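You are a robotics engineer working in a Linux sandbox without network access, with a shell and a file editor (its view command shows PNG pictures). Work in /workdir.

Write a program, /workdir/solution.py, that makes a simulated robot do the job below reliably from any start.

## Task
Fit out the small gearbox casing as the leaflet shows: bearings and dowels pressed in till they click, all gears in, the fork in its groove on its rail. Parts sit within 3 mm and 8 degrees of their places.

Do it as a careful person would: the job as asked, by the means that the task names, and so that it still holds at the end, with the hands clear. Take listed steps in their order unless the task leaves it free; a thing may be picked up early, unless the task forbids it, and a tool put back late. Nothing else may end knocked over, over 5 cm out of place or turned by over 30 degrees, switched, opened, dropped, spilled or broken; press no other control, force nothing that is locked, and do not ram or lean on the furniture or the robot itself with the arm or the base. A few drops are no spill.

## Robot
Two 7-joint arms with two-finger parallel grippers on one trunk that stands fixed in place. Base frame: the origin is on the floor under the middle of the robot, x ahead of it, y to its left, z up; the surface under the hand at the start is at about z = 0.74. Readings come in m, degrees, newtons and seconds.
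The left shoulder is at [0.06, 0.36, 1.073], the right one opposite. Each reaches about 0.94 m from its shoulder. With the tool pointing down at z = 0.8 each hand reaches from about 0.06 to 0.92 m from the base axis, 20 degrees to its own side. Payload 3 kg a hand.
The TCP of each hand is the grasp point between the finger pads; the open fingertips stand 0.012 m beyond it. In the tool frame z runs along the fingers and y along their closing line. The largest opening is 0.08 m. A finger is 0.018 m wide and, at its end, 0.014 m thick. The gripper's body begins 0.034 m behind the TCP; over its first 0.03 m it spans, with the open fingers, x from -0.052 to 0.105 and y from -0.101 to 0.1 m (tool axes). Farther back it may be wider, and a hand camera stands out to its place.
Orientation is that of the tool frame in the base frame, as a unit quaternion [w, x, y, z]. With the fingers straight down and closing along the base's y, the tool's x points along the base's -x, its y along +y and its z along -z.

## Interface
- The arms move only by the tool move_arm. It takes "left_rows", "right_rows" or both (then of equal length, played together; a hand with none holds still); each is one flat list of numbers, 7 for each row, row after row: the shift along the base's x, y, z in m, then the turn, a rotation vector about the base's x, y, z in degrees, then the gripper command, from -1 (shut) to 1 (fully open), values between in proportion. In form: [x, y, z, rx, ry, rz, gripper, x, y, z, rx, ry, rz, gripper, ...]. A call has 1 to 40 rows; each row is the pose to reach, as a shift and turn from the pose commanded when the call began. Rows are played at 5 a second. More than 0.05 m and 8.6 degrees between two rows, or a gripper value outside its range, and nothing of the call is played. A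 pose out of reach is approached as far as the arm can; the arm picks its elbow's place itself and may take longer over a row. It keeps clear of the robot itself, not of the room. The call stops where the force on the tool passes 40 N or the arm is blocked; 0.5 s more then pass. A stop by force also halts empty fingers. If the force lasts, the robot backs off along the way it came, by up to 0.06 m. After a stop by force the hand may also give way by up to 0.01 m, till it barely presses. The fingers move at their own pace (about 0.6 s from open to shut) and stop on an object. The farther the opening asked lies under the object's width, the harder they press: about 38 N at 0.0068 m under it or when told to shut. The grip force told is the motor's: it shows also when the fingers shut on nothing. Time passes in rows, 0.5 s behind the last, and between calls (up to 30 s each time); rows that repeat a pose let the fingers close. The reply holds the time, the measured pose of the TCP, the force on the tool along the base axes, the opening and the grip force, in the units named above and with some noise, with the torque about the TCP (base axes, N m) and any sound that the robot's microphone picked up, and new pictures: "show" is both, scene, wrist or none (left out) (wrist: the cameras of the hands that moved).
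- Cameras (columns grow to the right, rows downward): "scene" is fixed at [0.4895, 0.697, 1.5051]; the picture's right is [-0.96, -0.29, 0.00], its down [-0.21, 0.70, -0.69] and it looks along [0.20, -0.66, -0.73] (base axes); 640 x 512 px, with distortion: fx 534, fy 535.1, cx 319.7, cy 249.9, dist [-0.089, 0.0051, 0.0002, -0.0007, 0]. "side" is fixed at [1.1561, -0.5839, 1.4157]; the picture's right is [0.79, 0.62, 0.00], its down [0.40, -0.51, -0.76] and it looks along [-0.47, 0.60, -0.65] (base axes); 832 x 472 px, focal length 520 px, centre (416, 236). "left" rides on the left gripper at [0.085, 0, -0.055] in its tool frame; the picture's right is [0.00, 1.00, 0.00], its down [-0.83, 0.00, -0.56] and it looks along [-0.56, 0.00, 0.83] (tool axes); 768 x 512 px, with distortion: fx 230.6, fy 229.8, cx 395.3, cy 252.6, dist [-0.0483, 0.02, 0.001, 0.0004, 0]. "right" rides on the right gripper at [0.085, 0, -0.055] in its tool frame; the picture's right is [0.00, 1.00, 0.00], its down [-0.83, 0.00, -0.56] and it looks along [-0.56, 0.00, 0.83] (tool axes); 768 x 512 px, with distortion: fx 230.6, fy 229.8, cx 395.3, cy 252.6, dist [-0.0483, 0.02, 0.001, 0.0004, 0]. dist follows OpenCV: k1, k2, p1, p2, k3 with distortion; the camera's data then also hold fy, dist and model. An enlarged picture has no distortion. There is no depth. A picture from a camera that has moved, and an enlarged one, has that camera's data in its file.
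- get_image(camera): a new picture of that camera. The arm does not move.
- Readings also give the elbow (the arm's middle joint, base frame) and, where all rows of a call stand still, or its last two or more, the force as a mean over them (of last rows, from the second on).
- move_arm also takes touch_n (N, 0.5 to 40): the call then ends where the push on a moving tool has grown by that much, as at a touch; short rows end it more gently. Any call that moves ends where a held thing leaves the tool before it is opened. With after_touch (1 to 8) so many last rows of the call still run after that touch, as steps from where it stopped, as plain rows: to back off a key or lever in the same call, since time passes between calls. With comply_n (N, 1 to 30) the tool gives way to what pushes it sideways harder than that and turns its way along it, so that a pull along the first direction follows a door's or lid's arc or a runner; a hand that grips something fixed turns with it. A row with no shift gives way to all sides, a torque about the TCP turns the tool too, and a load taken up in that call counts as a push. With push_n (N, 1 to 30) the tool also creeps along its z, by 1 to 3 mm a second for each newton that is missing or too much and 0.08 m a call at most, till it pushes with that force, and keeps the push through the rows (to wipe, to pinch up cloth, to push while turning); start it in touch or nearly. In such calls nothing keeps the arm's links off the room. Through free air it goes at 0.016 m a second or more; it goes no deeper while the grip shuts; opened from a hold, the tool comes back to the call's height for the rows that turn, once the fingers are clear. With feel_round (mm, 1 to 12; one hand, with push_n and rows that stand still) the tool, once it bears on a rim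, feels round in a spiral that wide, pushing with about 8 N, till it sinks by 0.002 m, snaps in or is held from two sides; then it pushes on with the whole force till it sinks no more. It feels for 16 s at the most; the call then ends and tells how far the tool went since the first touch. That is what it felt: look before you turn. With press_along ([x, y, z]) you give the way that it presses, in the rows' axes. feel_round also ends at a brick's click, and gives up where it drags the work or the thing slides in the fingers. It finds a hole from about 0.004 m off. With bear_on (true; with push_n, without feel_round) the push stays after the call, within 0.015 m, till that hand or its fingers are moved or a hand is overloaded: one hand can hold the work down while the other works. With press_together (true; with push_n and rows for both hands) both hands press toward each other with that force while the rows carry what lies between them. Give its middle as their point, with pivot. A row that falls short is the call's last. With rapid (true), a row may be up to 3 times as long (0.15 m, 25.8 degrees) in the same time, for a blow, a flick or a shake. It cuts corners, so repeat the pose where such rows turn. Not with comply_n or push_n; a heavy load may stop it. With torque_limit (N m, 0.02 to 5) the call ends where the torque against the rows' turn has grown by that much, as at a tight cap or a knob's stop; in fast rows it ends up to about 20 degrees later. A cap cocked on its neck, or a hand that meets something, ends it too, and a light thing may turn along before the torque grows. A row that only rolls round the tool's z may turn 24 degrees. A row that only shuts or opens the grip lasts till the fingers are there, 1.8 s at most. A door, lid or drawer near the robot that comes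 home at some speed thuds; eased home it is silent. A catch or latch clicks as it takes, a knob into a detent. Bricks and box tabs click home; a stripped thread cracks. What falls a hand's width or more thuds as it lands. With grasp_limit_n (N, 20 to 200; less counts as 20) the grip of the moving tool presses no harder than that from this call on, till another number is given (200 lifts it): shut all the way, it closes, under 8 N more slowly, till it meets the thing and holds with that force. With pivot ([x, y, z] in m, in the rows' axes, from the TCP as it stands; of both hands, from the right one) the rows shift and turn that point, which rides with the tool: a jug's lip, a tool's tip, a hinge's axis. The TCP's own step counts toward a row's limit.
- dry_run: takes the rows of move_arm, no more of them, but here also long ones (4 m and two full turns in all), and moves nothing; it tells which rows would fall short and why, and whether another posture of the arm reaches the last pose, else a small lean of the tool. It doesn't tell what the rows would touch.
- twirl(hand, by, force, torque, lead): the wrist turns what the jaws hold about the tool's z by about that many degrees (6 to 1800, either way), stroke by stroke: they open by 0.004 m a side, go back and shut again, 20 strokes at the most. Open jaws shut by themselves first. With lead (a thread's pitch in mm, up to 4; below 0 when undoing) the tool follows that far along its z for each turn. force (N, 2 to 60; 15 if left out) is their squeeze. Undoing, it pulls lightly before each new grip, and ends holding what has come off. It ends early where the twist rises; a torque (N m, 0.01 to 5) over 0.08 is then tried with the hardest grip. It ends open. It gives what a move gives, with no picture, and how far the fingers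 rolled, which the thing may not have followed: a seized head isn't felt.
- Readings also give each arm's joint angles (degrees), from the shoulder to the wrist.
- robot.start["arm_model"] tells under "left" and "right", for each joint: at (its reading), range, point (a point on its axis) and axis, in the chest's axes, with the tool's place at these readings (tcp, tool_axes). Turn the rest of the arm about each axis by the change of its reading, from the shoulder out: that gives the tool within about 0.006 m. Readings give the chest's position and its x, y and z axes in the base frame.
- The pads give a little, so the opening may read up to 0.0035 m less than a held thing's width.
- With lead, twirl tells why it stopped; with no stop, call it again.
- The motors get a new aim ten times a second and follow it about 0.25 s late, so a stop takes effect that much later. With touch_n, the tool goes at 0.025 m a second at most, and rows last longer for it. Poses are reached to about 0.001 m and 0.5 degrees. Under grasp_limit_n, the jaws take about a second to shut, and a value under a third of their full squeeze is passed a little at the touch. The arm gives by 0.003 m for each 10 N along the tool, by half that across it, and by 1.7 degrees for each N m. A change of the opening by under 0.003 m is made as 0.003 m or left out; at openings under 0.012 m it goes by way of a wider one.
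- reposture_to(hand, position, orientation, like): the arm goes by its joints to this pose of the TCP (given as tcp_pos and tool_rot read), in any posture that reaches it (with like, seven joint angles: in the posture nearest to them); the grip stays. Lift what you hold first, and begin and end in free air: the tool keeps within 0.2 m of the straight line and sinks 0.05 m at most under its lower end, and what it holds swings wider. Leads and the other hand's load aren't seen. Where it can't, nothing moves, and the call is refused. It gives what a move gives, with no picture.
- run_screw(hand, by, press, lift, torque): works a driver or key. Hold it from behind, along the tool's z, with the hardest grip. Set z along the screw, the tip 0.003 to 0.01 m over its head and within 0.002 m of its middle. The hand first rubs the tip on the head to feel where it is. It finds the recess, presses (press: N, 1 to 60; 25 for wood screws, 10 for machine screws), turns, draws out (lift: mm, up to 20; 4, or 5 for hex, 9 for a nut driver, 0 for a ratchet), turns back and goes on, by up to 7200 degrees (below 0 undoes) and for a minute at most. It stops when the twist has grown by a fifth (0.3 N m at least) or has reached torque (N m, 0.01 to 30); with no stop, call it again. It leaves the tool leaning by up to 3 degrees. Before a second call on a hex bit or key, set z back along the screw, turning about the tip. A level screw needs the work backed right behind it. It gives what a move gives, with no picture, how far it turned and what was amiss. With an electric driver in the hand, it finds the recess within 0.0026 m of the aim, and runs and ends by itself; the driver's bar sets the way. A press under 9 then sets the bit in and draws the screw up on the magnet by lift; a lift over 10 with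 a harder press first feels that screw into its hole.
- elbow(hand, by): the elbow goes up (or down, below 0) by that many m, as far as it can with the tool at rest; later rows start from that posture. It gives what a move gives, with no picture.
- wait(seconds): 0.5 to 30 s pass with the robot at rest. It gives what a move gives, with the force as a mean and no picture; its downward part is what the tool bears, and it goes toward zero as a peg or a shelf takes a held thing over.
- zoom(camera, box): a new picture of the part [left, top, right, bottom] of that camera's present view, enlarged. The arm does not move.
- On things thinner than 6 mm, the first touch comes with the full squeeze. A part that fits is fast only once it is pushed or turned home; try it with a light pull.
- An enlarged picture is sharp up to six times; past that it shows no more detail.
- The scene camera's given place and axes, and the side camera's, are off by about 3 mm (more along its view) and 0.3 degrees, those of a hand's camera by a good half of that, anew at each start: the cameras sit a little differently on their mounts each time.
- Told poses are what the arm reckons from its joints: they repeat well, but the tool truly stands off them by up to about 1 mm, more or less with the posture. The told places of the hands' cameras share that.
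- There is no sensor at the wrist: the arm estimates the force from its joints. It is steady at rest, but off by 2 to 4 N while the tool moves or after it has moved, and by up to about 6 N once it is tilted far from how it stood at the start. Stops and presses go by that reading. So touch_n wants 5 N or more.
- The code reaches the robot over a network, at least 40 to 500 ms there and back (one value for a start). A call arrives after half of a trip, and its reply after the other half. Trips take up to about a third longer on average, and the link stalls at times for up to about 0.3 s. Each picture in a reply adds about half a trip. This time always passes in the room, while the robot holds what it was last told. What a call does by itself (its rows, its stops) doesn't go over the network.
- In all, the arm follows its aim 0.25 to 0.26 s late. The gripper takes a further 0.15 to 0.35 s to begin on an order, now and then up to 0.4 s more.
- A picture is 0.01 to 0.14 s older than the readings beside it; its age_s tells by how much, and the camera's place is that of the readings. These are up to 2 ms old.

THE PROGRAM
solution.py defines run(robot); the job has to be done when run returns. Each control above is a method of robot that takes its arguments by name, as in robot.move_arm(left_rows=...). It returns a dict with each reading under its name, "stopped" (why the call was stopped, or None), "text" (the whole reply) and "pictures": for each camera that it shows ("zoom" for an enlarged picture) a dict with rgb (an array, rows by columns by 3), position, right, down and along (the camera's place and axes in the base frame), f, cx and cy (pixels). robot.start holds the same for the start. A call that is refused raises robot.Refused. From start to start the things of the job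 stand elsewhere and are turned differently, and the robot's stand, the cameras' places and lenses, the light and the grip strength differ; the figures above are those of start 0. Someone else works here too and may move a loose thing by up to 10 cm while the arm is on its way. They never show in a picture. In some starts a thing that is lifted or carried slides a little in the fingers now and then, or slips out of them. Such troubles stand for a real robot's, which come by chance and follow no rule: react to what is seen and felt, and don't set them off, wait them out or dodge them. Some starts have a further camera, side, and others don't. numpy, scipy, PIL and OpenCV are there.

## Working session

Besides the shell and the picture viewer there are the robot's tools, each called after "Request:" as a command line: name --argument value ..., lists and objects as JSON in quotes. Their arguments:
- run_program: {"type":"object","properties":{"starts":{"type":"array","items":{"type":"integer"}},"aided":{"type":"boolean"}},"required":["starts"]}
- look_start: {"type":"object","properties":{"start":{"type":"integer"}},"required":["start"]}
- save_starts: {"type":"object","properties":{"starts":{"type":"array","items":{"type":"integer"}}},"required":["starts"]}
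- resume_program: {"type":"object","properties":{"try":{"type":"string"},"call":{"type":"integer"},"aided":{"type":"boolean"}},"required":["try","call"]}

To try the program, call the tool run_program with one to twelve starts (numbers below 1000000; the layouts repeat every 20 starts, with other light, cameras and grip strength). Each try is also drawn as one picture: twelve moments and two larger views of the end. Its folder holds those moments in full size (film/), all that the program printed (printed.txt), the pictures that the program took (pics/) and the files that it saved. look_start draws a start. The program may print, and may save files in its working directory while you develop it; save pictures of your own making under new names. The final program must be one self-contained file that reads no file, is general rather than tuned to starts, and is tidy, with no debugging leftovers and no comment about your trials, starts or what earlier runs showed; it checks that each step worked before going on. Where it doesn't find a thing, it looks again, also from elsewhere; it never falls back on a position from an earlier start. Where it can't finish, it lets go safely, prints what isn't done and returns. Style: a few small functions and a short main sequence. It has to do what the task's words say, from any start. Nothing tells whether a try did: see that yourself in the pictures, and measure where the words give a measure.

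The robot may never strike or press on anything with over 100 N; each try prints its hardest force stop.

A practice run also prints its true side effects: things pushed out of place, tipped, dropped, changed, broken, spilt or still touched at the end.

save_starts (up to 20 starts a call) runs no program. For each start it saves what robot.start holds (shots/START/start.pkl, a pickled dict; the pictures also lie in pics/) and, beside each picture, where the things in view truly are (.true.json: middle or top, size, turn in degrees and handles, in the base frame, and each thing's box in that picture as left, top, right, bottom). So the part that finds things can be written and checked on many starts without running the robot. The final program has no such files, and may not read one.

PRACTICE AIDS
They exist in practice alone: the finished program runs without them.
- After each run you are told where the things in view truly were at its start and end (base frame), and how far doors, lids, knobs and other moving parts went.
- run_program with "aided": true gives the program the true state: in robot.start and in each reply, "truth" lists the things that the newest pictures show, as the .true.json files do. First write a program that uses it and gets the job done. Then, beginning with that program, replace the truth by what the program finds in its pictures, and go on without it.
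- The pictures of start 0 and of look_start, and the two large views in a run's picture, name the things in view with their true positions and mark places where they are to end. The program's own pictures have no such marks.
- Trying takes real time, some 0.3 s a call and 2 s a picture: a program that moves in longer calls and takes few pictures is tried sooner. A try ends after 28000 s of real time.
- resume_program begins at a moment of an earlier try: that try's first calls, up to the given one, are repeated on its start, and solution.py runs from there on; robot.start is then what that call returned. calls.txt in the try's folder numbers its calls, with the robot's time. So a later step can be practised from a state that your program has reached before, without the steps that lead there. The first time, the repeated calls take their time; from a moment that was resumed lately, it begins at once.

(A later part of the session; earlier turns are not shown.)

View /workdir/m1.png

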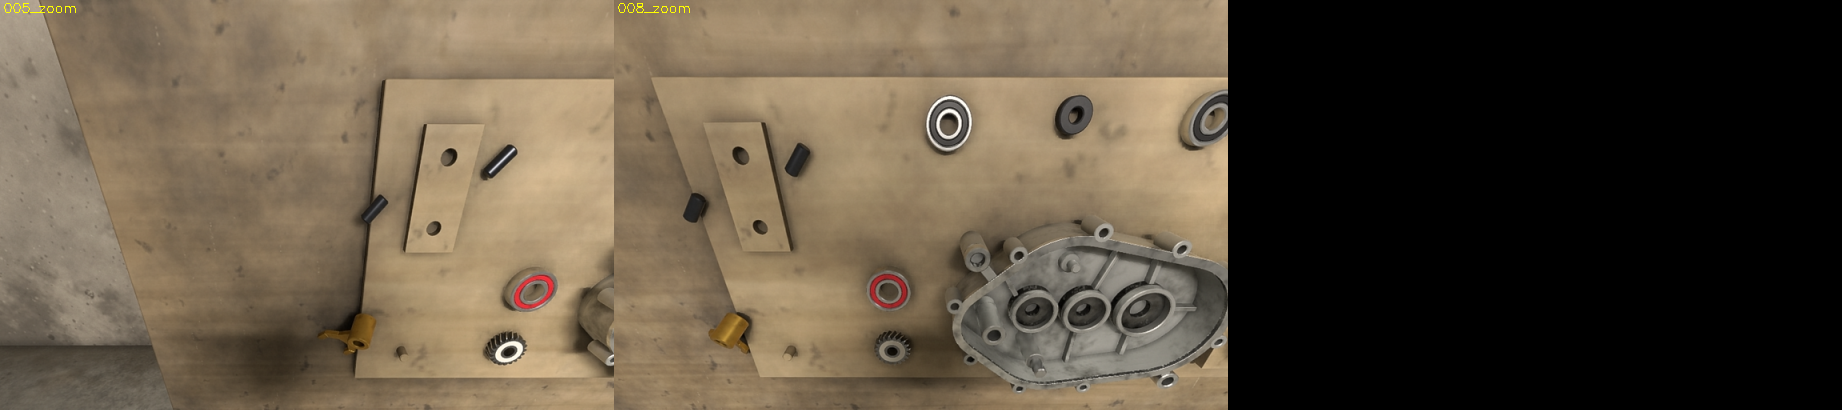

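View /workdir/m2.png

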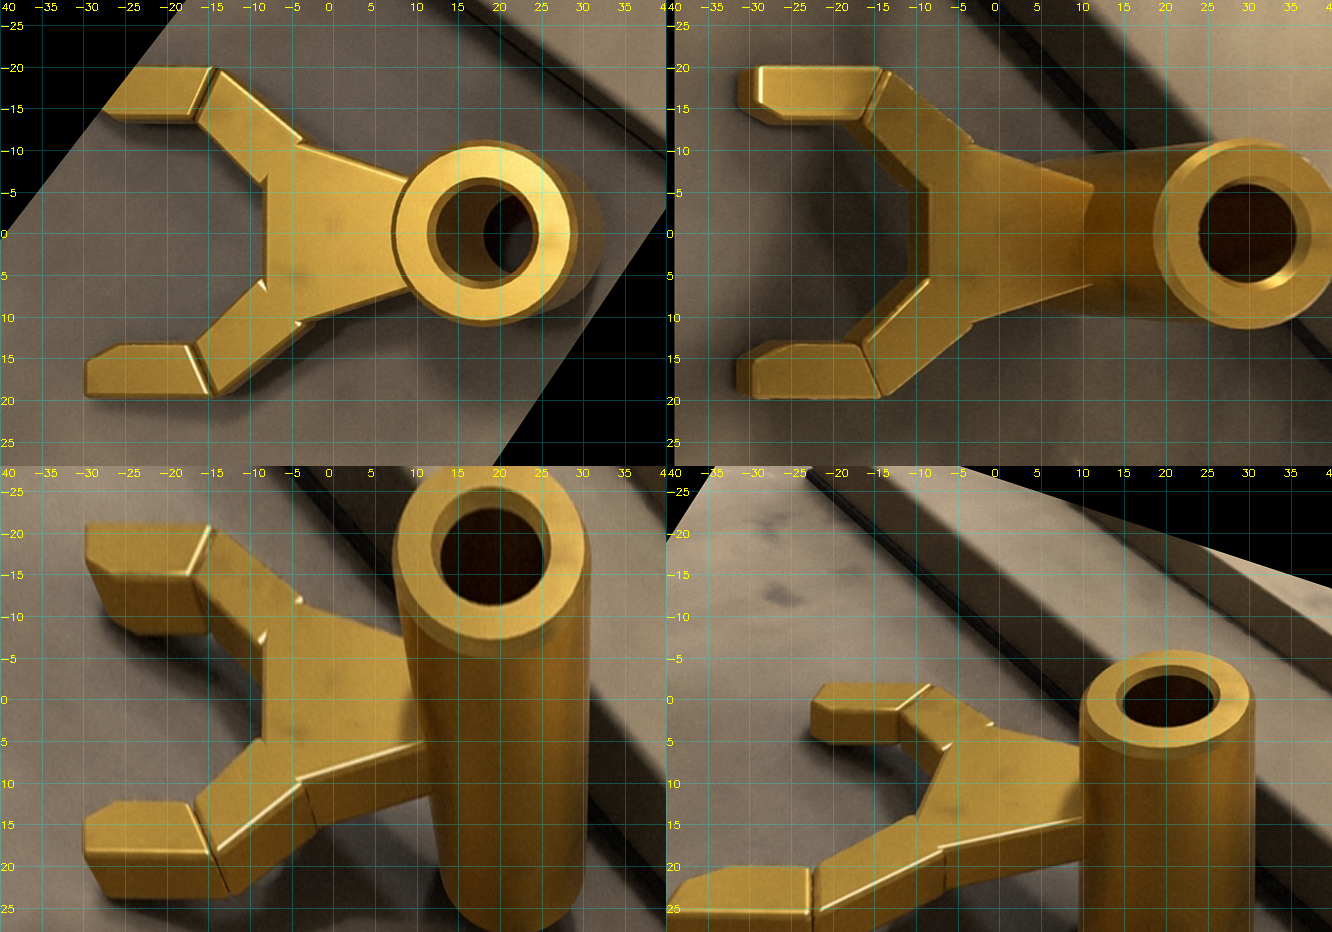

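```bash
cd /workdir; cat > ds.py <<'EOF'
import glob,pickle,cv2,numpy as np
def load(start,run='*'):
    d=[x for x in sorted(glob.glob(f'/workdir/runs/{run}_start{start}')) if glob.glob(x+'/log.pkl')][0]
    D=pickle.load(open(d+'/log.pkl','rb')); fs=sorted(glob.glob(d+'/pics/*_zoom.png')); assert len(fs)==len(D['log'])
    for e,f in zip(D['log'],fs): e['file']=f
    D['dir']=d; return D
def pic(e):
    P=dict(e['P']); P['rgb']=cv2.imread(e['file'])[:,:,::-1].copy(); return P
def mont(ims,n,s=1,out='/workdir/m1.png'):
    ims=[cv2.resize(i,None,fx=s,fy=s,interpolation=cv2.INTER_AREA) for i in ims]
    h=max(i.shape[0] for i in ims); w=max(i.shape[1] for i in ims)
    M=np.zeros((h*((len(ims)+n-1)//n),w*n,3),np.uint8)
    for k,i in enumerate(ims): M[k//n*h:k//n*h+i.shape[0],k%n*w:k%n*w+i.shape[1]]=i if i.ndim==3 else i[...,None]
    cv2.imwrite(out,M[:,:,::-1])
EOF
python3 -c "
from ds import *
ims=[]
for s in (0,4,9,15):
    D=load(s); ims+=[pic(e)['rgb'] for e in D['log'] if e['tag']=='survey']
mont(ims,6,0.42)
ims=[]
for s in (0,4,9,15):
    D=load(s); ims+=[pic(e)['rgb'][150:400] for e in D['log'] if e['tag']=='fingers'][:2]
mont(ims,2,1,'m2.png')
"
```

```text
(no output)
```

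View /workdir/m1.png

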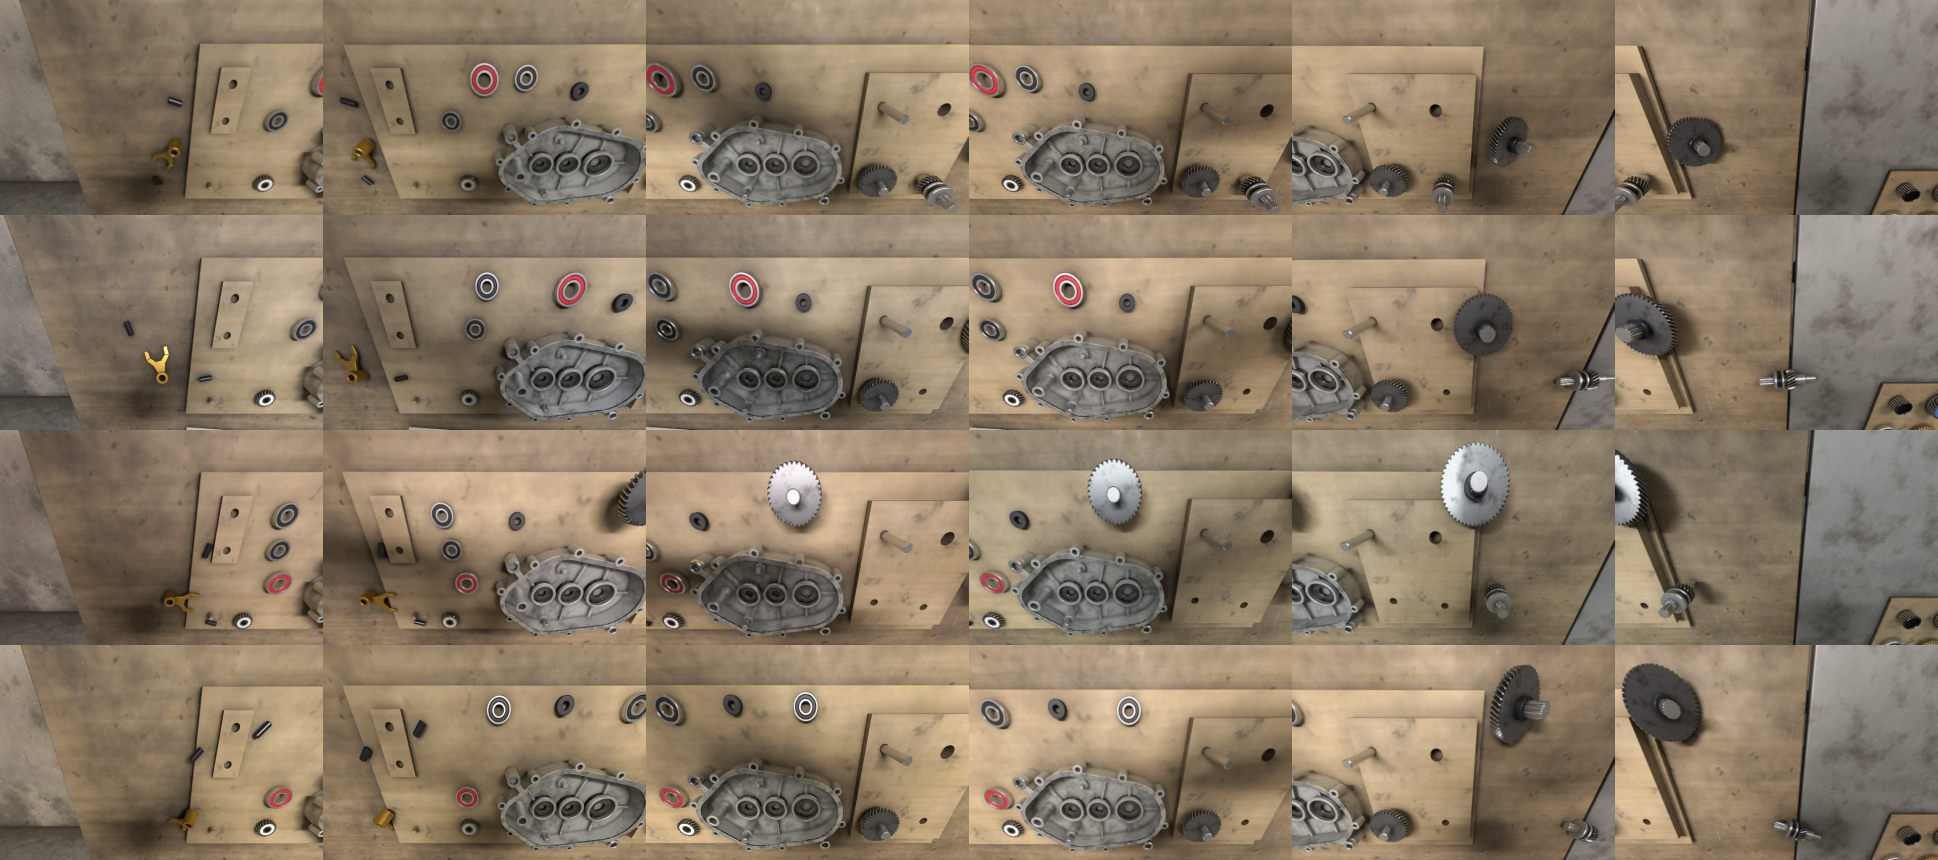

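View /workdir/m2.png

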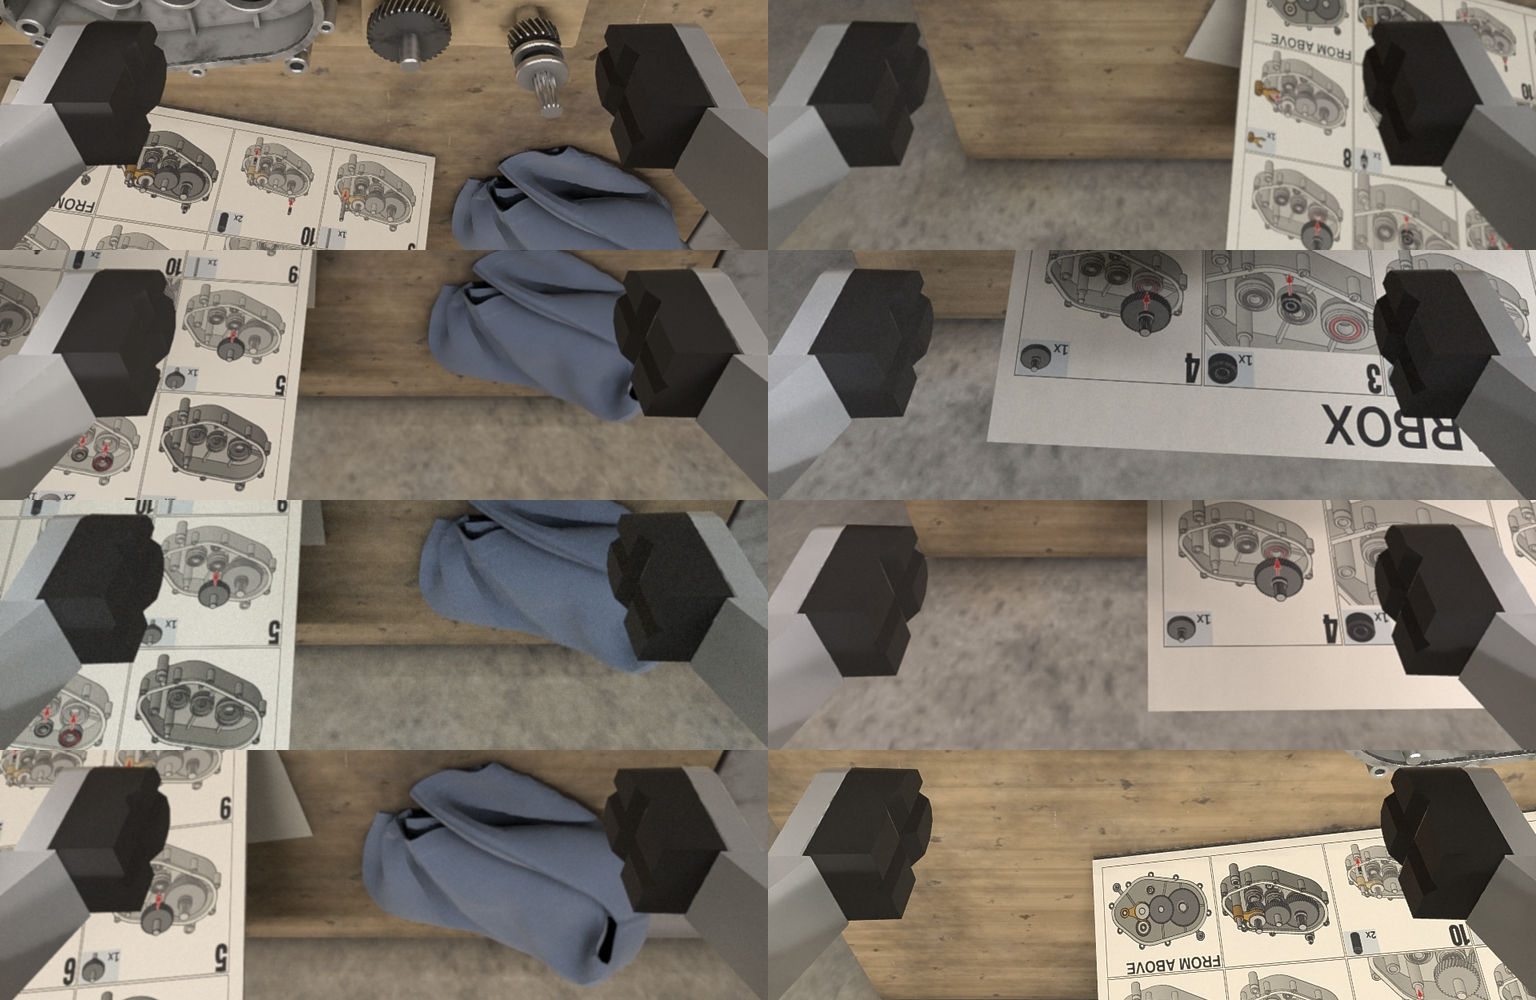

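Request:
run_program --starts '[1,2,3,5,7,8,11,12,13,16,17,18]' --aided true

```text
start 1: the program ran to its end; ended at 165 s after 119 calls; force stops 0; side effects: none; picture: runs/011_start1/film.png
truly, at the start (base frame, m): ring magnet middle [0.442, -0.107, 0.757], turned 155.0 degrees; final drive wheel middle [0.518, 0.425, 0.772], turned 104.0 degrees; two-gear layshaft middle [0.433, 0.143, 0.789], turned -58.0 degrees; reverse gear middle [0.645, -0.129, 0.758], turned 72.0 degrees; grooved drive shaft middle [0.613, 0.389, 0.79], turned -135.0 degrees; bronze selector fork middle [0.576, -0.193, 0.763], turned -115.0 degrees; selector rail middle [0.48, 0.215, 0.797], turned -90.0 degrees; red-sealed bearing middle [0.56, -0.12, 0.758], turned -90.0 degrees; small sealed bearing middle [0.457, 0.053, 0.757], turned 140.0 degrees; small sealed bearing middle [0.455, -0.156, 0.757], turned 75.0 degrees; locating dowel middle [0.524, -0.188, 0.757], turned 60.0 degrees; locating dowel middle [0.601, -0.29, 0.745], turned 61.0 degrees; small gearbox casing middle [0.573, 0.051, 0.785], turned -90.0 degrees; casing parts board middle [0.54, 0.05, 0.756], turned -90.0 degrees; gearbox leaflet middle [0.877, -0.015, 0.873], turned -84.0 degrees
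truly, at the end (base frame, m): ring magnet middle [0.442, -0.107, 0.757], turned 155.0 degrees; final drive wheel middle [0.518, 0.425, 0.772], turned 104.0 degrees; two-gear layshaft middle [0.433, 0.143, 0.789], turned -58.0 degrees; reverse gear middle [0.645, -0.129, 0.758], turned 72.0 degrees; grooved drive shaft middle [0.613, 0.389, 0.79], turned -135.0 degrees; bronze selector fork middle [0.576, -0.193, 0.763], turned -115.0 degrees; selector rail middle [0.48, 0.215, 0.797], turned -90.0 degrees; red-sealed bearing middle [0.56, -0.12, 0.758], turned -90.0 degrees; small sealed bearing middle [0.457, 0.053, 0.757], turned 140.0 degrees; small sealed bearing middle [0.455, -0.156, 0.757], turned 75.0 degrees; locating dowel middle [0.524, -0.188, 0.757], turned 60.0 degrees; locating dowel middle [0.601, -0.29, 0.745], turned 61.0 degrees
12 52 164.8

start 2: the program crashed; ended at 1 s after 3 calls; force stops 0; side effects: none; picture: runs/011_start2/film.png
truly, at the start (base frame, m): ring magnet middle [0.6, -0.232, 0.757], turned 139.0 degrees; final drive wheel middle [0.565, 0.303, 0.775], turned -90.0 degrees; two-gear layshaft middle [0.699, 0.131, 0.789], turned 120.0 degrees; reverse gear middle [0.651, -0.228, 0.758], turned -153.0 degrees; grooved drive shaft middle [0.663, 0.284, 0.79], turned 118.0 degrees; bronze selector fork middle [0.626, -0.387, 0.754], turned -92.0 degrees; selector rail middle [0.53, 0.115, 0.797], turned -90.0 degrees; red-sealed bearing middle [0.501, -0.05, 0.758], turned -1.0 degrees; small sealed bearing middle [0.489, -0.26, 0.757], turned -176.0 degrees; small sealed bearing middle [0.481, 0.063, 0.757], turned -51.0 degrees; locating dowel middle [0.537, -0.42, 0.745], turned -107.0 degrees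; locating dowel middle [0.673, -0.337, 0.757], turned 20.0 degrees; small gearbox casing middle [0.623, -0.049, 0.785], turned -90.0 degrees; casing parts board middle [0.59, -0.05, 0.756], turned -90.0 degrees
truly, at the end (base frame, m): ring magnet middle [0.6, -0.232, 0.757], turned 139.0 degrees; final drive wheel middle [0.565, 0.303, 0.775], turned -90.0 degrees; two-gear layshaft middle [0.699, 0.131, 0.789], turned 120.0 degrees; reverse gear middle [0.651, -0.228, 0.758], turned -153.0 degrees; grooved drive shaft middle [0.663, 0.284, 0.79], turned 118.0 degrees; bronze selector fork middle [0.626, -0.387, 0.754], turned -92.0 degrees; selector rail middle [0.53, 0.115, 0.797], turned -90.0 degrees; red-sealed bearing middle [0.501, -0.05, 0.758], turned -1.0 degrees; small sealed bearing middle [0.489, -0.26, 0.757], turned -176.0 degrees; small sealed bearing middle [0.481, 0.063, 0.757], turned -51.0 degrees; locating dowel middle [0.537, -0.42, 0.745], turned -107.0 degrees; locating dowel middle [0.673, -0.337, 0.757], turned 20.0 degrees; small gearbox casing middle [0.623, -0.049, 0.785], turned -90.0 degrees; casing parts board middle [0.59, -0.05, 0.756], turned -90.0 degrees
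Traceback (most recent call last):
  File "solution.py", line 14, in run
    A['left'].go(park['left'],0,(0,0))
    ~~~~~~~~~~~~^^^^^^^^^^^^^^^^^^^^^^
  File "/workdir/lib0.py", line 27, in go
    r=s.read(s.robot.move_arm(**{s.side+'_rows':[float(x) for r in rows for x in r]},**k))
             ~~~~~~~~~~~~~~~~^^^^^^^^^^^^^^^^^^^^^^^^^^^^^^^^^^^^^^^^^^^^^^^^^^^^^^^^^^^^
Refused: 1.0025 is not a number from -1 to 1

start 3: the program crashed; ended at 1 s after 3 calls; force stops 0; side effects: none; picture: runs/011_start3/film.png
truly, at the start (base frame, m): ring magnet middle [0.566, 0.124, 0.757], turned -66.0 degrees; final drive wheel middle [0.585, 0.305, 0.789], turned -90.0 degrees; two-gear layshaft middle [0.69, 0.225, 0.791], turned -90.0 degrees; reverse gear middle [0.722, -0.138, 0.758], turned 2.0 degrees; grooved drive shaft middle [0.645, 0.404, 0.79], turned 117.0 degrees; bronze selector fork middle [0.741, -0.243, 0.762], turned 170.0 degrees; selector rail middle [0.58, 0.215, 0.797], turned -90.0 degrees; red-sealed bearing middle [0.552, 0.023, 0.758], turned 176.0 degrees; small sealed bearing middle [0.549, -0.08, 0.757], turned -138.0 degrees; small sealed bearing middle [0.657, -0.119, 0.757], turned -52.0 degrees; locating dowel middle [0.627, -0.354, 0.745], turned 128.0 degrees; locating dowel middle [0.568, -0.298, 0.745], turned -69.0 degrees; casing parts board middle [0.64, 0.05, 0.756], turned -90.0 degrees; small gearbox casing middle [0.673, 0.051, 0.785], turned -90.0 degrees
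truly, at the end (base frame, m): ring magnet middle [0.566, 0.124, 0.757], turned -66.0 degrees; final drive wheel middle [0.585, 0.305, 0.789], turned -90.0 degrees; two-gear layshaft middle [0.69, 0.225, 0.791], turned -90.0 degrees; reverse gear middle [0.722, -0.138, 0.758], turned 2.0 degrees; grooved drive shaft middle [0.645, 0.404, 0.79], turned 117.0 degrees; bronze selector fork middle [0.741, -0.243, 0.762], turned 170.0 degrees; selector rail middle [0.58, 0.215, 0.797], turned -90.0 degrees; red-sealed bearing middle [0.552, 0.023, 0.758], turned 176.0 degrees; small sealed bearing middle [0.549, -0.08, 0.757], turned -138.0 degrees; small sealed bearing middle [0.657, -0.119, 0.757], turned -52.0 degrees; locating dowel middle [0.627, -0.354, 0.745], turned 128.0 degrees; locating dowel middle [0.568, -0.298, 0.745], turned -69.0 degrees; casing parts board middle [0.64, 0.05, 0.756], turned -90.0 degrees; small gearbox casing middle [0.673, 0.051, 0.785], turned -90.0 degrees
Traceback (most recent call last):
  File "solution.py", line 14, in run
    A['left'].go(park['left'],0,(0,0))
    ~~~~~~~~~~~~^^^^^^^^^^^^^^^^^^^^^^
  File "/workdir/lib0.py", line 27, in go
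    r=s.read(s.robot.move_arm(**{s.side+'_rows':[float(x) for r in rows for x in r]},**k))
             ~~~~~~~~~~~~~~~~^^^^^^^^^^^^^^^^^^^^^^^^^^^^^^^^^^^^^^^^^^^^^^^^^^^^^^^^^^^^
Refused: 1.0025 is not a number from -1 to 1

start 5: the program ran to its end; ended at 181 s after 119 calls; force stops 0; side effects: none; picture: runs/011_start5/film.png
truly, at the start (base frame, m): ring magnet middle [0.515, -0.036, 0.757], turned -73.0 degrees; final drive wheel middle [0.535, 0.305, 0.789], turned -90.0 degrees; two-gear layshaft middle [0.7, 0.226, 0.79], turned 28.0 degrees; reverse gear middle [0.505, 0.032, 0.758], turned -23.0 degrees; grooved drive shaft middle [0.552, 0.399, 0.79], turned 93.0 degrees; bronze selector fork middle [0.605, -0.286, 0.754], turned -146.0 degrees; selector rail middle [0.53, 0.215, 0.797], turned -90.0 degrees; red-sealed bearing middle [0.493, 0.12, 0.758], turned 55.0 degrees; small sealed bearing middle [0.488, -0.141, 0.757], turned -113.0 degrees; small sealed bearing middle [0.588, -0.15, 0.757], turned -13.0 degrees; locating dowel middle [0.547, -0.187, 0.757], turned 90.0 degrees; locating dowel middle [0.609, -0.227, 0.757], turned -14.0 degrees; small gearbox casing middle [0.623, 0.051, 0.785], turned -90.0 degrees; casing parts board middle [0.59, 0.05, 0.756], turned -90.0 degrees
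truly, at the end (base frame, m): ring magnet middle [0.515, -0.036, 0.757], turned -73.0 degrees; final drive wheel middle [0.535, 0.305, 0.789], turned -90.0 degrees; two-gear layshaft middle [0.7, 0.226, 0.79], turned 28.0 degrees; reverse gear middle [0.505, 0.032, 0.758], turned -23.0 degrees; grooved drive shaft middle [0.552, 0.399, 0.79], turned 93.0 degrees; bronze selector fork middle [0.605, -0.286, 0.754], turned -146.0 degrees; selector rail middle [0.53, 0.215, 0.797], turned -90.0 degrees; red-sealed bearing middle [0.493, 0.12, 0.758], turned 55.0 degrees; small sealed bearing middle [0.488, -0.141, 0.757], turned -113.0 degrees; small sealed bearing middle [0.588, -0.15, 0.757], turned -13.0 degrees; locating dowel middle [0.547, -0.187, 0.757], turned 90.0 degrees; locating dowel middle [0.609, -0.227, 0.757], turned -14.0 degrees
12 52 181.0

start 7: the program ran to its end; ended at 166 s after 119 calls; force stops 0; side effects: none; picture: runs/011_start7/film.png
truly, at the start (base frame, m): ring magnet middle [0.56, -0.198, 0.757], turned 141.0 degrees; final drive wheel middle [0.585, 0.155, 0.789], turned -90.0 degrees; two-gear layshaft middle [0.69, 0.075, 0.791], turned -90.0 degrees; reverse gear middle [0.733, -0.287, 0.758], turned 78.0 degrees; grooved drive shaft middle [0.64, 0.233, 0.79], turned 141.0 degrees; bronze selector fork middle [0.682, -0.379, 0.763], turned 35.0 degrees; selector rail middle [0.58, 0.065, 0.797], turned -90.0 degrees; red-sealed bearing middle [0.549, -0.099, 0.758], turned 76.0 degrees; small sealed bearing middle [0.55, -0.29, 0.757], turned -90.0 degrees; small sealed bearing middle [0.661, -0.277, 0.757], turned -35.0 degrees; locating dowel middle [0.63, -0.346, 0.757], turned -177.0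 degrees; locating dowel middle [0.638, -0.447, 0.745], turned -118.0 degrees; small gearbox casing middle [0.673, -0.099, 0.785], turned -90.0 degrees; casing parts board middle [0.64, -0.1, 0.756], turned -90.0 degrees
truly, at the end (base frame, m): ring magnet middle [0.56, -0.198, 0.757], turned 141.0 degrees; final drive wheel middle [0.585, 0.155, 0.789], turned -90.0 degrees; two-gear layshaft middle [0.69, 0.075, 0.791], turned -90.0 degrees; reverse gear middle [0.733, -0.287, 0.758], turned 78.0 degrees; grooved drive shaft middle [0.64, 0.233, 0.79], turned 141.0 degrees; bronze selector fork middle [0.682, -0.379, 0.763], turned 35.0 degrees; selector rail middle [0.58, 0.065, 0.797], turned -90.0 degrees; red-sealed bearing middle [0.549, -0.099, 0.758], turned 76.0 degrees; small sealed bearing middle [0.55, -0.29, 0.757], turned -90.0 degrees; small sealed bearing middle [0.661, -0.277, 0.757], turned -35.0 degrees; locating dowel middle [0.63, -0.346, 0.757], turned -177.0 degrees; locating dowel middle [0.638, -0.447, 0.745], turned -118.0 degrees
12 52 165.9

start 8: the program ran to its end; ended at 193 s after 119 calls; force stops 0; side effects: none; picture: runs/011_start8/film.png
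truly, at the start (base frame, m): ring magnet middle [0.488, -0.177, 0.757], turned 125.0 degrees; final drive wheel middle [0.476, 0.266, 0.787], turned -91.0 degrees; two-gear layshaft middle [0.698, 0.179, 0.791], turned 179.0 degrees; reverse gear middle [0.675, -0.17, 0.758], turned -90.0 degrees; grooved drive shaft middle [0.65, 0.265, 0.804], turned -90.0 degrees; bronze selector fork middle [0.653, -0.347, 0.751], turned -3.0 degrees; selector rail middle [0.53, 0.165, 0.797], turned -90.0 degrees; red-sealed bearing middle [0.61, -0.17, 0.758], turned -90.0 degrees; small sealed bearing middle [0.495, 0.06, 0.757], turned -65.0 degrees; small sealed bearing middle [0.555, -0.19, 0.757], turned -90.0 degrees; locating dowel middle [0.558, -0.229, 0.757], turned -36.0 degrees; locating dowel middle [0.596, -0.285, 0.757], turned 151.0 degrees; casing parts board middle [0.59, 0.0, 0.756], turned -90.0 degrees; small gearbox casing middle [0.623, 0.001, 0.785], turned -90.0 degrees
truly, at the end (base frame, m): ring magnet middle [0.488, -0.177, 0.757], turned 125.0 degrees; final drive wheel middle [0.476, 0.266, 0.787], turned -91.0 degrees; two-gear layshaft middle [0.698, 0.179, 0.791], turned 179.0 degrees; reverse gear middle [0.675, -0.17, 0.758], turned -90.0 degrees; grooved drive shaft middle [0.65, 0.265, 0.804], turned -90.0 degrees; bronze selector fork middle [0.653, -0.347, 0.751], turned -3.0 degrees; selector rail middle [0.53, 0.165, 0.797], turned -90.0 degrees; red-sealed bearing middle [0.61, -0.17, 0.758], turned -90.0 degrees; small sealed bearing middle [0.495, 0.06, 0.757], turned -65.0 degrees; small sealed bearing middle [0.555, -0.19, 0.757], turned -90.0 degrees; locating dowel middle [0.558, -0.229, 0.757], turned -36.0 degrees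; locating dowel middle [0.596, -0.285, 0.757], turned 151.0 degrees
12 52 192.9

start 11: the program ran to its end; ended at 223 s after 119 calls; force stops 0; side effects: none; picture: runs/011_start11/film.png
truly, at the start (base frame, m): ring magnet middle [0.542, 0.057, 0.757], turned 115.0 degrees; final drive wheel middle [0.519, 0.45, 0.773], turned -151.0 degrees; two-gear layshaft middle [0.69, 0.275, 0.791], turned -90.0 degrees; reverse gear middle [0.53, 0.172, 0.758], turned -26.0 degrees; grooved drive shaft middle [0.672, 0.446, 0.79], turned -12.0 degrees; bronze selector fork middle [0.68, -0.198, 0.763], turned -2.0 degrees; selector rail middle [0.58, 0.265, 0.797], turned -90.0 degrees; red-sealed bearing middle [0.665, -0.108, 0.758], turned 47.0 degrees; small sealed bearing middle [0.547, -0.071, 0.757], turned -150.0 degrees; small sealed bearing middle [0.734, -0.069, 0.757], turned 139.0 degrees; locating dowel middle [0.577, -0.133, 0.757], turned 37.0 degrees; locating dowel middle [0.723, -0.248, 0.745], turned -5.0 degrees; casing parts board middle [0.64, 0.1, 0.756], turned -90.0 degrees; small gearbox casing middle [0.673, 0.101, 0.785], turned -90.0 degrees; gearbox leaflet middle [0.962, 0.06, 0.873], turned -101.0 degrees
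truly, at the end (base frame, m): ring magnet middle [0.542, 0.057, 0.757], turned 115.0 degrees; final drive wheel middle [0.519, 0.45, 0.773], turned -151.0 degrees; two-gear layshaft middle [0.69, 0.275, 0.791], turned -90.0 degrees; reverse gear middle [0.53, 0.172, 0.758], turned -26.0 degrees; grooved drive shaft middle [0.672, 0.446, 0.79], turned -12.0 degrees; bronze selector fork middle [0.68, -0.198, 0.763], turned -2.0 degrees; selector rail middle [0.58, 0.265, 0.797], turned -90.0 degrees; red-sealed bearing middle [0.665, -0.108, 0.758], turned 47.0 degrees; small sealed bearing middle [0.547, -0.071, 0.757], turned -150.0 degrees; small sealed bearing middle [0.734, -0.069, 0.757], turned 139.0 degrees; locating dowel middle [0.577, -0.133, 0.757], turned 37.0 degrees; locating dowel middle [0.723, -0.248, 0.745], turned -5.0 degrees
12 52 222.6

start 12: the program crashed; ended at 1 s after 3 calls; force stops 0; side effects: none; picture: runs/011_start12/film.png
truly, at the start (base frame, m): ring magnet middle [0.511, 0.148, 0.757], turned 43.0 degrees; final drive wheel middle [0.565, 0.42, 0.789], turned 93.0 degrees; two-gear layshaft middle [0.64, 0.275, 0.791], turned -90.0 degrees; reverse gear middle [0.694, -0.079, 0.758], turned -157.0 degrees; grooved drive shaft middle [0.471, 0.35, 0.802], turned 81.0 degrees; bronze selector fork middle [0.68, -0.155, 0.765], turned -90.0 degrees; selector rail middle [0.53, 0.265, 0.797], turned -90.0 degrees; red-sealed bearing middle [0.628, -0.08, 0.758], turned 15.0 degrees; small sealed bearing middle [0.5, -0.09, 0.757], turned -90.0 degrees; small sealed bearing middle [0.555, -0.09, 0.757], turned -90.0 degrees; locating dowel middle [0.662, -0.284, 0.745], turned 177.0 degrees; locating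 dowel middle [0.632, -0.184, 0.757], turned -44.0 degrees; casing parts board middle [0.59, 0.1, 0.756], turned -90.0 degrees; small gearbox casing middle [0.623, 0.101, 0.785], turned -90.0 degrees
truly, at the end (base frame, m): ring magnet middle [0.511, 0.148, 0.757], turned 43.0 degrees; final drive wheel middle [0.565, 0.42, 0.789], turned 93.0 degrees; two-gear layshaft middle [0.64, 0.275, 0.791], turned -90.0 degrees; reverse gear middle [0.694, -0.079, 0.758], turned -157.0 degrees; grooved drive shaft middle [0.471, 0.35, 0.802], turned 81.0 degrees; bronze selector fork middle [0.68, -0.155, 0.765], turned -90.0 degrees; selector rail middle [0.53, 0.265, 0.797], turned -90.0 degrees; red-sealed bearing middle [0.628, -0.08, 0.758], turned 15.0 degrees; small sealed bearing middle [0.5, -0.09, 0.757], turned -90.0 degrees; small sealed bearing middle [0.555, -0.09, 0.757], turned -90.0 degrees; locating dowel middle [0.662, -0.284, 0.745], turned 177.0 degrees; locating dowel middle [0.632, -0.184, 0.757], turned -44.0 degrees; casing parts board middle [0.59, 0.1, 0.756], turned -90.0 degrees; small gearbox casing middle [0.623, 0.101, 0.785], turned -90.0 degrees
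Traceback (most recent call last):
  File "solution.py", line 14, in run
    A['left'].go(park['left'],0,(0,0))
    ~~~~~~~~~~~~^^^^^^^^^^^^^^^^^^^^^^
  File "/workdir/lib0.py", line 27, in go
    r=s.read(s.robot.move_arm(**{s.side+'_rows':[float(x) for r in rows for x in r]},**k))
             ~~~~~~~~~~~~~~~~^^^^^^^^^^^^^^^^^^^^^^^^^^^^^^^^^^^^^^^^^^^^^^^^^^^^^^^^^^^^
Refused: 1.0025 is not a number from -1 to 1

start 13: the program ran to its end; ended at 161 s after 119 calls; force stops 0; side effects: none; picture: runs/011_start13/film.png
truly, at the start (base frame, m): ring magnet middle [0.552, -0.054, 0.757], turned -93.0 degrees; final drive wheel middle [0.585, 0.255, 0.789], turned -90.0 degrees; two-gear layshaft middle [0.539, 0.061, 0.789], turned 59.0 degrees; reverse gear middle [0.548, -0.122, 0.758], turned 143.0 degrees; grooved drive shaft middle [0.59, 0.344, 0.79], turned 136.0 degrees; bronze selector fork middle [0.72, -0.337, 0.754], turned -14.0 degrees; selector rail middle [0.58, 0.165, 0.797], turned -90.0 degrees; red-sealed bearing middle [0.734, -0.191, 0.758], turned -12.0 degrees; small sealed bearing middle [0.55, -0.19, 0.757], turned -90.0 degrees; small sealed bearing middle [0.605, -0.19, 0.757], turned -90.0 degrees; locating dowel middle [0.549, -0.316, 0.757], turned -8.0 degrees; locating dowel middle [0.593, -0.348, 0.745], turned -27.0 degrees; casing parts board middle [0.64, 0.0, 0.756], turned -90.0 degrees; small gearbox casing middle [0.673, 0.001, 0.785], turned -90.0 degrees
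truly, at the end (base frame, m): ring magnet middle [0.552, -0.054, 0.757], turned -93.0 degrees; final drive wheel middle [0.585, 0.255, 0.789], turned -90.0 degrees; two-gear layshaft middle [0.539, 0.061, 0.789], turned 59.0 degrees; reverse gear middle [0.548, -0.122, 0.758], turned 143.0 degrees; grooved drive shaft middle [0.59, 0.344, 0.79], turned 136.0 degrees; bronze selector fork middle [0.72, -0.337, 0.754], turned -14.0 degrees; selector rail middle [0.58, 0.165, 0.797], turned -90.0 degrees; red-sealed bearing middle [0.734, -0.191, 0.758], turned -12.0 degrees; small sealed bearing middle [0.55, -0.19, 0.757], turned -90.0 degrees; small sealed bearing middle [0.605, -0.19, 0.757], turned -90.0 degrees; locating dowel middle [0.549, -0.316, 0.757], turned -8.0 degrees; locating dowel middle [0.593, -0.348, 0.745], turned -27.0 degrees
12 52 160.6

start 16: the program ran to its end; ended at 162 s after 119 calls; force stops 0; side effects: none; picture: runs/011_start16/film.png
truly, at the start (base frame, m): ring magnet middle [0.507, 0.039, 0.757], turned -138.0 degrees; final drive wheel middle [0.535, 0.205, 0.789], turned -90.0 degrees; two-gear layshaft middle [0.697, 0.133, 0.791], turned 45.0 degrees; reverse gear middle [0.675, -0.22, 0.758], turned -90.0 degrees; grooved drive shaft middle [0.602, 0.31, 0.79], turned -72.0 degrees; bronze selector fork middle [0.572, -0.389, 0.754], turned -140.0 degrees; selector rail middle [0.53, 0.115, 0.797], turned -90.0 degrees; red-sealed bearing middle [0.492, -0.084, 0.758], turned -81.0 degrees; small sealed bearing middle [0.5, -0.24, 0.757], turned -90.0 degrees; small sealed bearing middle [0.583, -0.258, 0.757], turned -146.0 degrees; locating dowel middle [0.509, -0.275, 0.757], turned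 167.0 degrees; locating dowel middle [0.59, -0.308, 0.757], turned -94.0 degrees; small gearbox casing middle [0.623, -0.049, 0.785], turned -90.0 degrees; casing parts board middle [0.59, -0.05, 0.756], turned -90.0 degrees; gearbox leaflet middle [0.928, -0.048, 0.873], turned -94.0 degrees
truly, at the end (base frame, m): ring magnet middle [0.507, 0.039, 0.757], turned -138.0 degrees; final drive wheel middle [0.535, 0.205, 0.789], turned -90.0 degrees; two-gear layshaft middle [0.697, 0.133, 0.791], turned 45.0 degrees; reverse gear middle [0.675, -0.22, 0.758], turned -90.0 degrees; grooved drive shaft middle [0.602, 0.31, 0.79], turned -72.0 degrees; bronze selector fork middle [0.572, -0.389, 0.754], turned -140.0 degrees; selector rail middle [0.53, 0.115, 0.797], turned -90.0 degrees; red-sealed bearing middle [0.492, -0.084, 0.758], turned -81.0 degrees; small sealed bearing middle [0.5, -0.24, 0.757], turned -90.0 degrees; small sealed bearing middle [0.583, -0.258, 0.757], turned -146.0 degrees; locating dowel middle [0.509, -0.275, 0.757], turned 167.0 degrees; locating dowel middle [0.59, -0.308, 0.757], turned -94.0 degrees
12 52 162.0

start 17: the program ran to its end; ended at 193 s after 119 calls; force stops 0; side effects: none; picture: runs/011_start17/film.png
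truly, at the start (base frame, m): ring magnet middle [0.6, -0.075, 0.757], turned -90.0 degrees; final drive wheel middle [0.706, 0.361, 0.775], turned 121.0 degrees; two-gear layshaft middle [0.74, 0.175, 0.791], turned -90.0 degrees; reverse gear middle [0.779, -0.191, 0.758], turned -54.0 degrees; grooved drive shaft middle [0.75, 0.265, 0.804], turned -90.0 degrees; bronze selector fork middle [0.727, -0.335, 0.754], turned 176.0 degrees; selector rail middle [0.63, 0.165, 0.797], turned -90.0 degrees; red-sealed bearing middle [0.71, -0.17, 0.758], turned -90.0 degrees; small sealed bearing middle [0.602, -0.155, 0.757], turned 124.0 degrees; small sealed bearing middle [0.588, -0.004, 0.757], turned 105.0 degrees; locating dowel middle [0.8, -0.236, 0.757], turned -80.0 degrees; locating dowel middle [0.655, -0.27, 0.763], turned -90.0 degrees; casing parts board middle [0.69, 0.0, 0.756], turned -90.0 degrees; small gearbox casing middle [0.723, 0.001, 0.785], turned -90.0 degrees
truly, at the end (base frame, m): ring magnet middle [0.6, -0.075, 0.757], turned -90.0 degrees; final drive wheel middle [0.625, 0.398, 0.773], turned 114.0 degrees; two-gear layshaft middle [0.74, 0.175, 0.791], turned -90.0 degrees; reverse gear middle [0.779, -0.191, 0.758], turned -54.0 degrees; grooved drive shaft middle [0.75, 0.265, 0.804], turned -90.0 degrees; bronze selector fork middle [0.727, -0.335, 0.754], turned 176.0 degrees; selector rail middle [0.63, 0.165, 0.797], turned -90.0 degrees; red-sealed bearing middle [0.71, -0.17, 0.758], turned -90.0 degrees; small sealed bearing middle [0.602, -0.155, 0.757], turned 124.0 degrees; small sealed bearing middle [0.588, -0.004, 0.757], turned 105.0 degrees; locating dowel middle [0.8, -0.236, 0.757], turned -80.0 degrees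; locating dowel middle [0.655, -0.27, 0.763], turned -90.0 degrees
12 52 192.7

start 18: the program ran to its end; ended at 166 s after 119 calls; force stops 0; side effects: none; picture: runs/011_start18/film.png
truly, at the start (base frame, m): ring magnet middle [0.54, -0.053, 0.757], turned 84.0 degrees; final drive wheel middle [0.707, 0.426, 0.772], turned -9.0 degrees; two-gear layshaft middle [0.69, 0.245, 0.791], turned -90.0 degrees; reverse gear middle [0.535, 0.105, 0.758], turned -155.0 degrees; grooved drive shaft middle [0.7, 0.335, 0.804], turned -90.0 degrees; bronze selector fork middle [0.635, -0.299, 0.751], turned 4.0 degrees; selector rail middle [0.58, 0.235, 0.797], turned -90.0 degrees; red-sealed bearing middle [0.706, -0.108, 0.758], turned -146.0 degrees; small sealed bearing middle [0.55, -0.12, 0.757], turned -90.0 degrees; small sealed bearing middle [0.605, -0.12, 0.757], turned -90.0 degrees; locating dowel middle [0.688, -0.161, 0.757], turned 128.0 degrees; locating dowel middle [0.738, -0.278, 0.745], turned 95.0 degrees; small gearbox casing middle [0.673, 0.071, 0.785], turned -90.0 degrees; casing parts board middle [0.64, 0.07, 0.756], turned -90.0 degrees; gearbox leaflet middle [0.929, -0.022, 0.873], turned -97.0 degrees
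truly, at the end (base frame, m): ring magnet middle [0.54, -0.053, 0.757], turned 84.0 degrees; final drive wheel middle [0.707, 0.426, 0.772], turned -9.0 degrees; two-gear layshaft middle [0.69, 0.245, 0.791], turned -90.0 degrees; reverse gear middle [0.535, 0.105, 0.758], turned -155.0 degrees; grooved drive shaft middle [0.7, 0.335, 0.804], turned -90.0 degrees; bronze selector fork middle [0.635, -0.299, 0.751], turned 4.0 degrees; selector rail middle [0.58, 0.235, 0.797], turned -90.0 degrees; red-sealed bearing middle [0.706, -0.108, 0.758], turned -146.0 degrees; small sealed bearing middle [0.55, -0.12, 0.757], turned -90.0 degrees; small sealed bearing middle [0.605, -0.12, 0.757], turned -90.0 degrees; locating dowel middle [0.688, -0.161, 0.757], turned 128.0 degrees; locating dowel middle [0.738, -0.278, 0.745], turned 95.0 degrees
12 52 165.8
```

```bash
cd /workdir; df -h . | tail -1; python3 -c "
from ds import *
D=load(9); ims=[pic(e)['rgb'] for e in D['log'] if e['tag']=='near']
mont(ims,6,0.42)
"
```

```text
/dev/vda        252G  2.0G   80G   3% /
```

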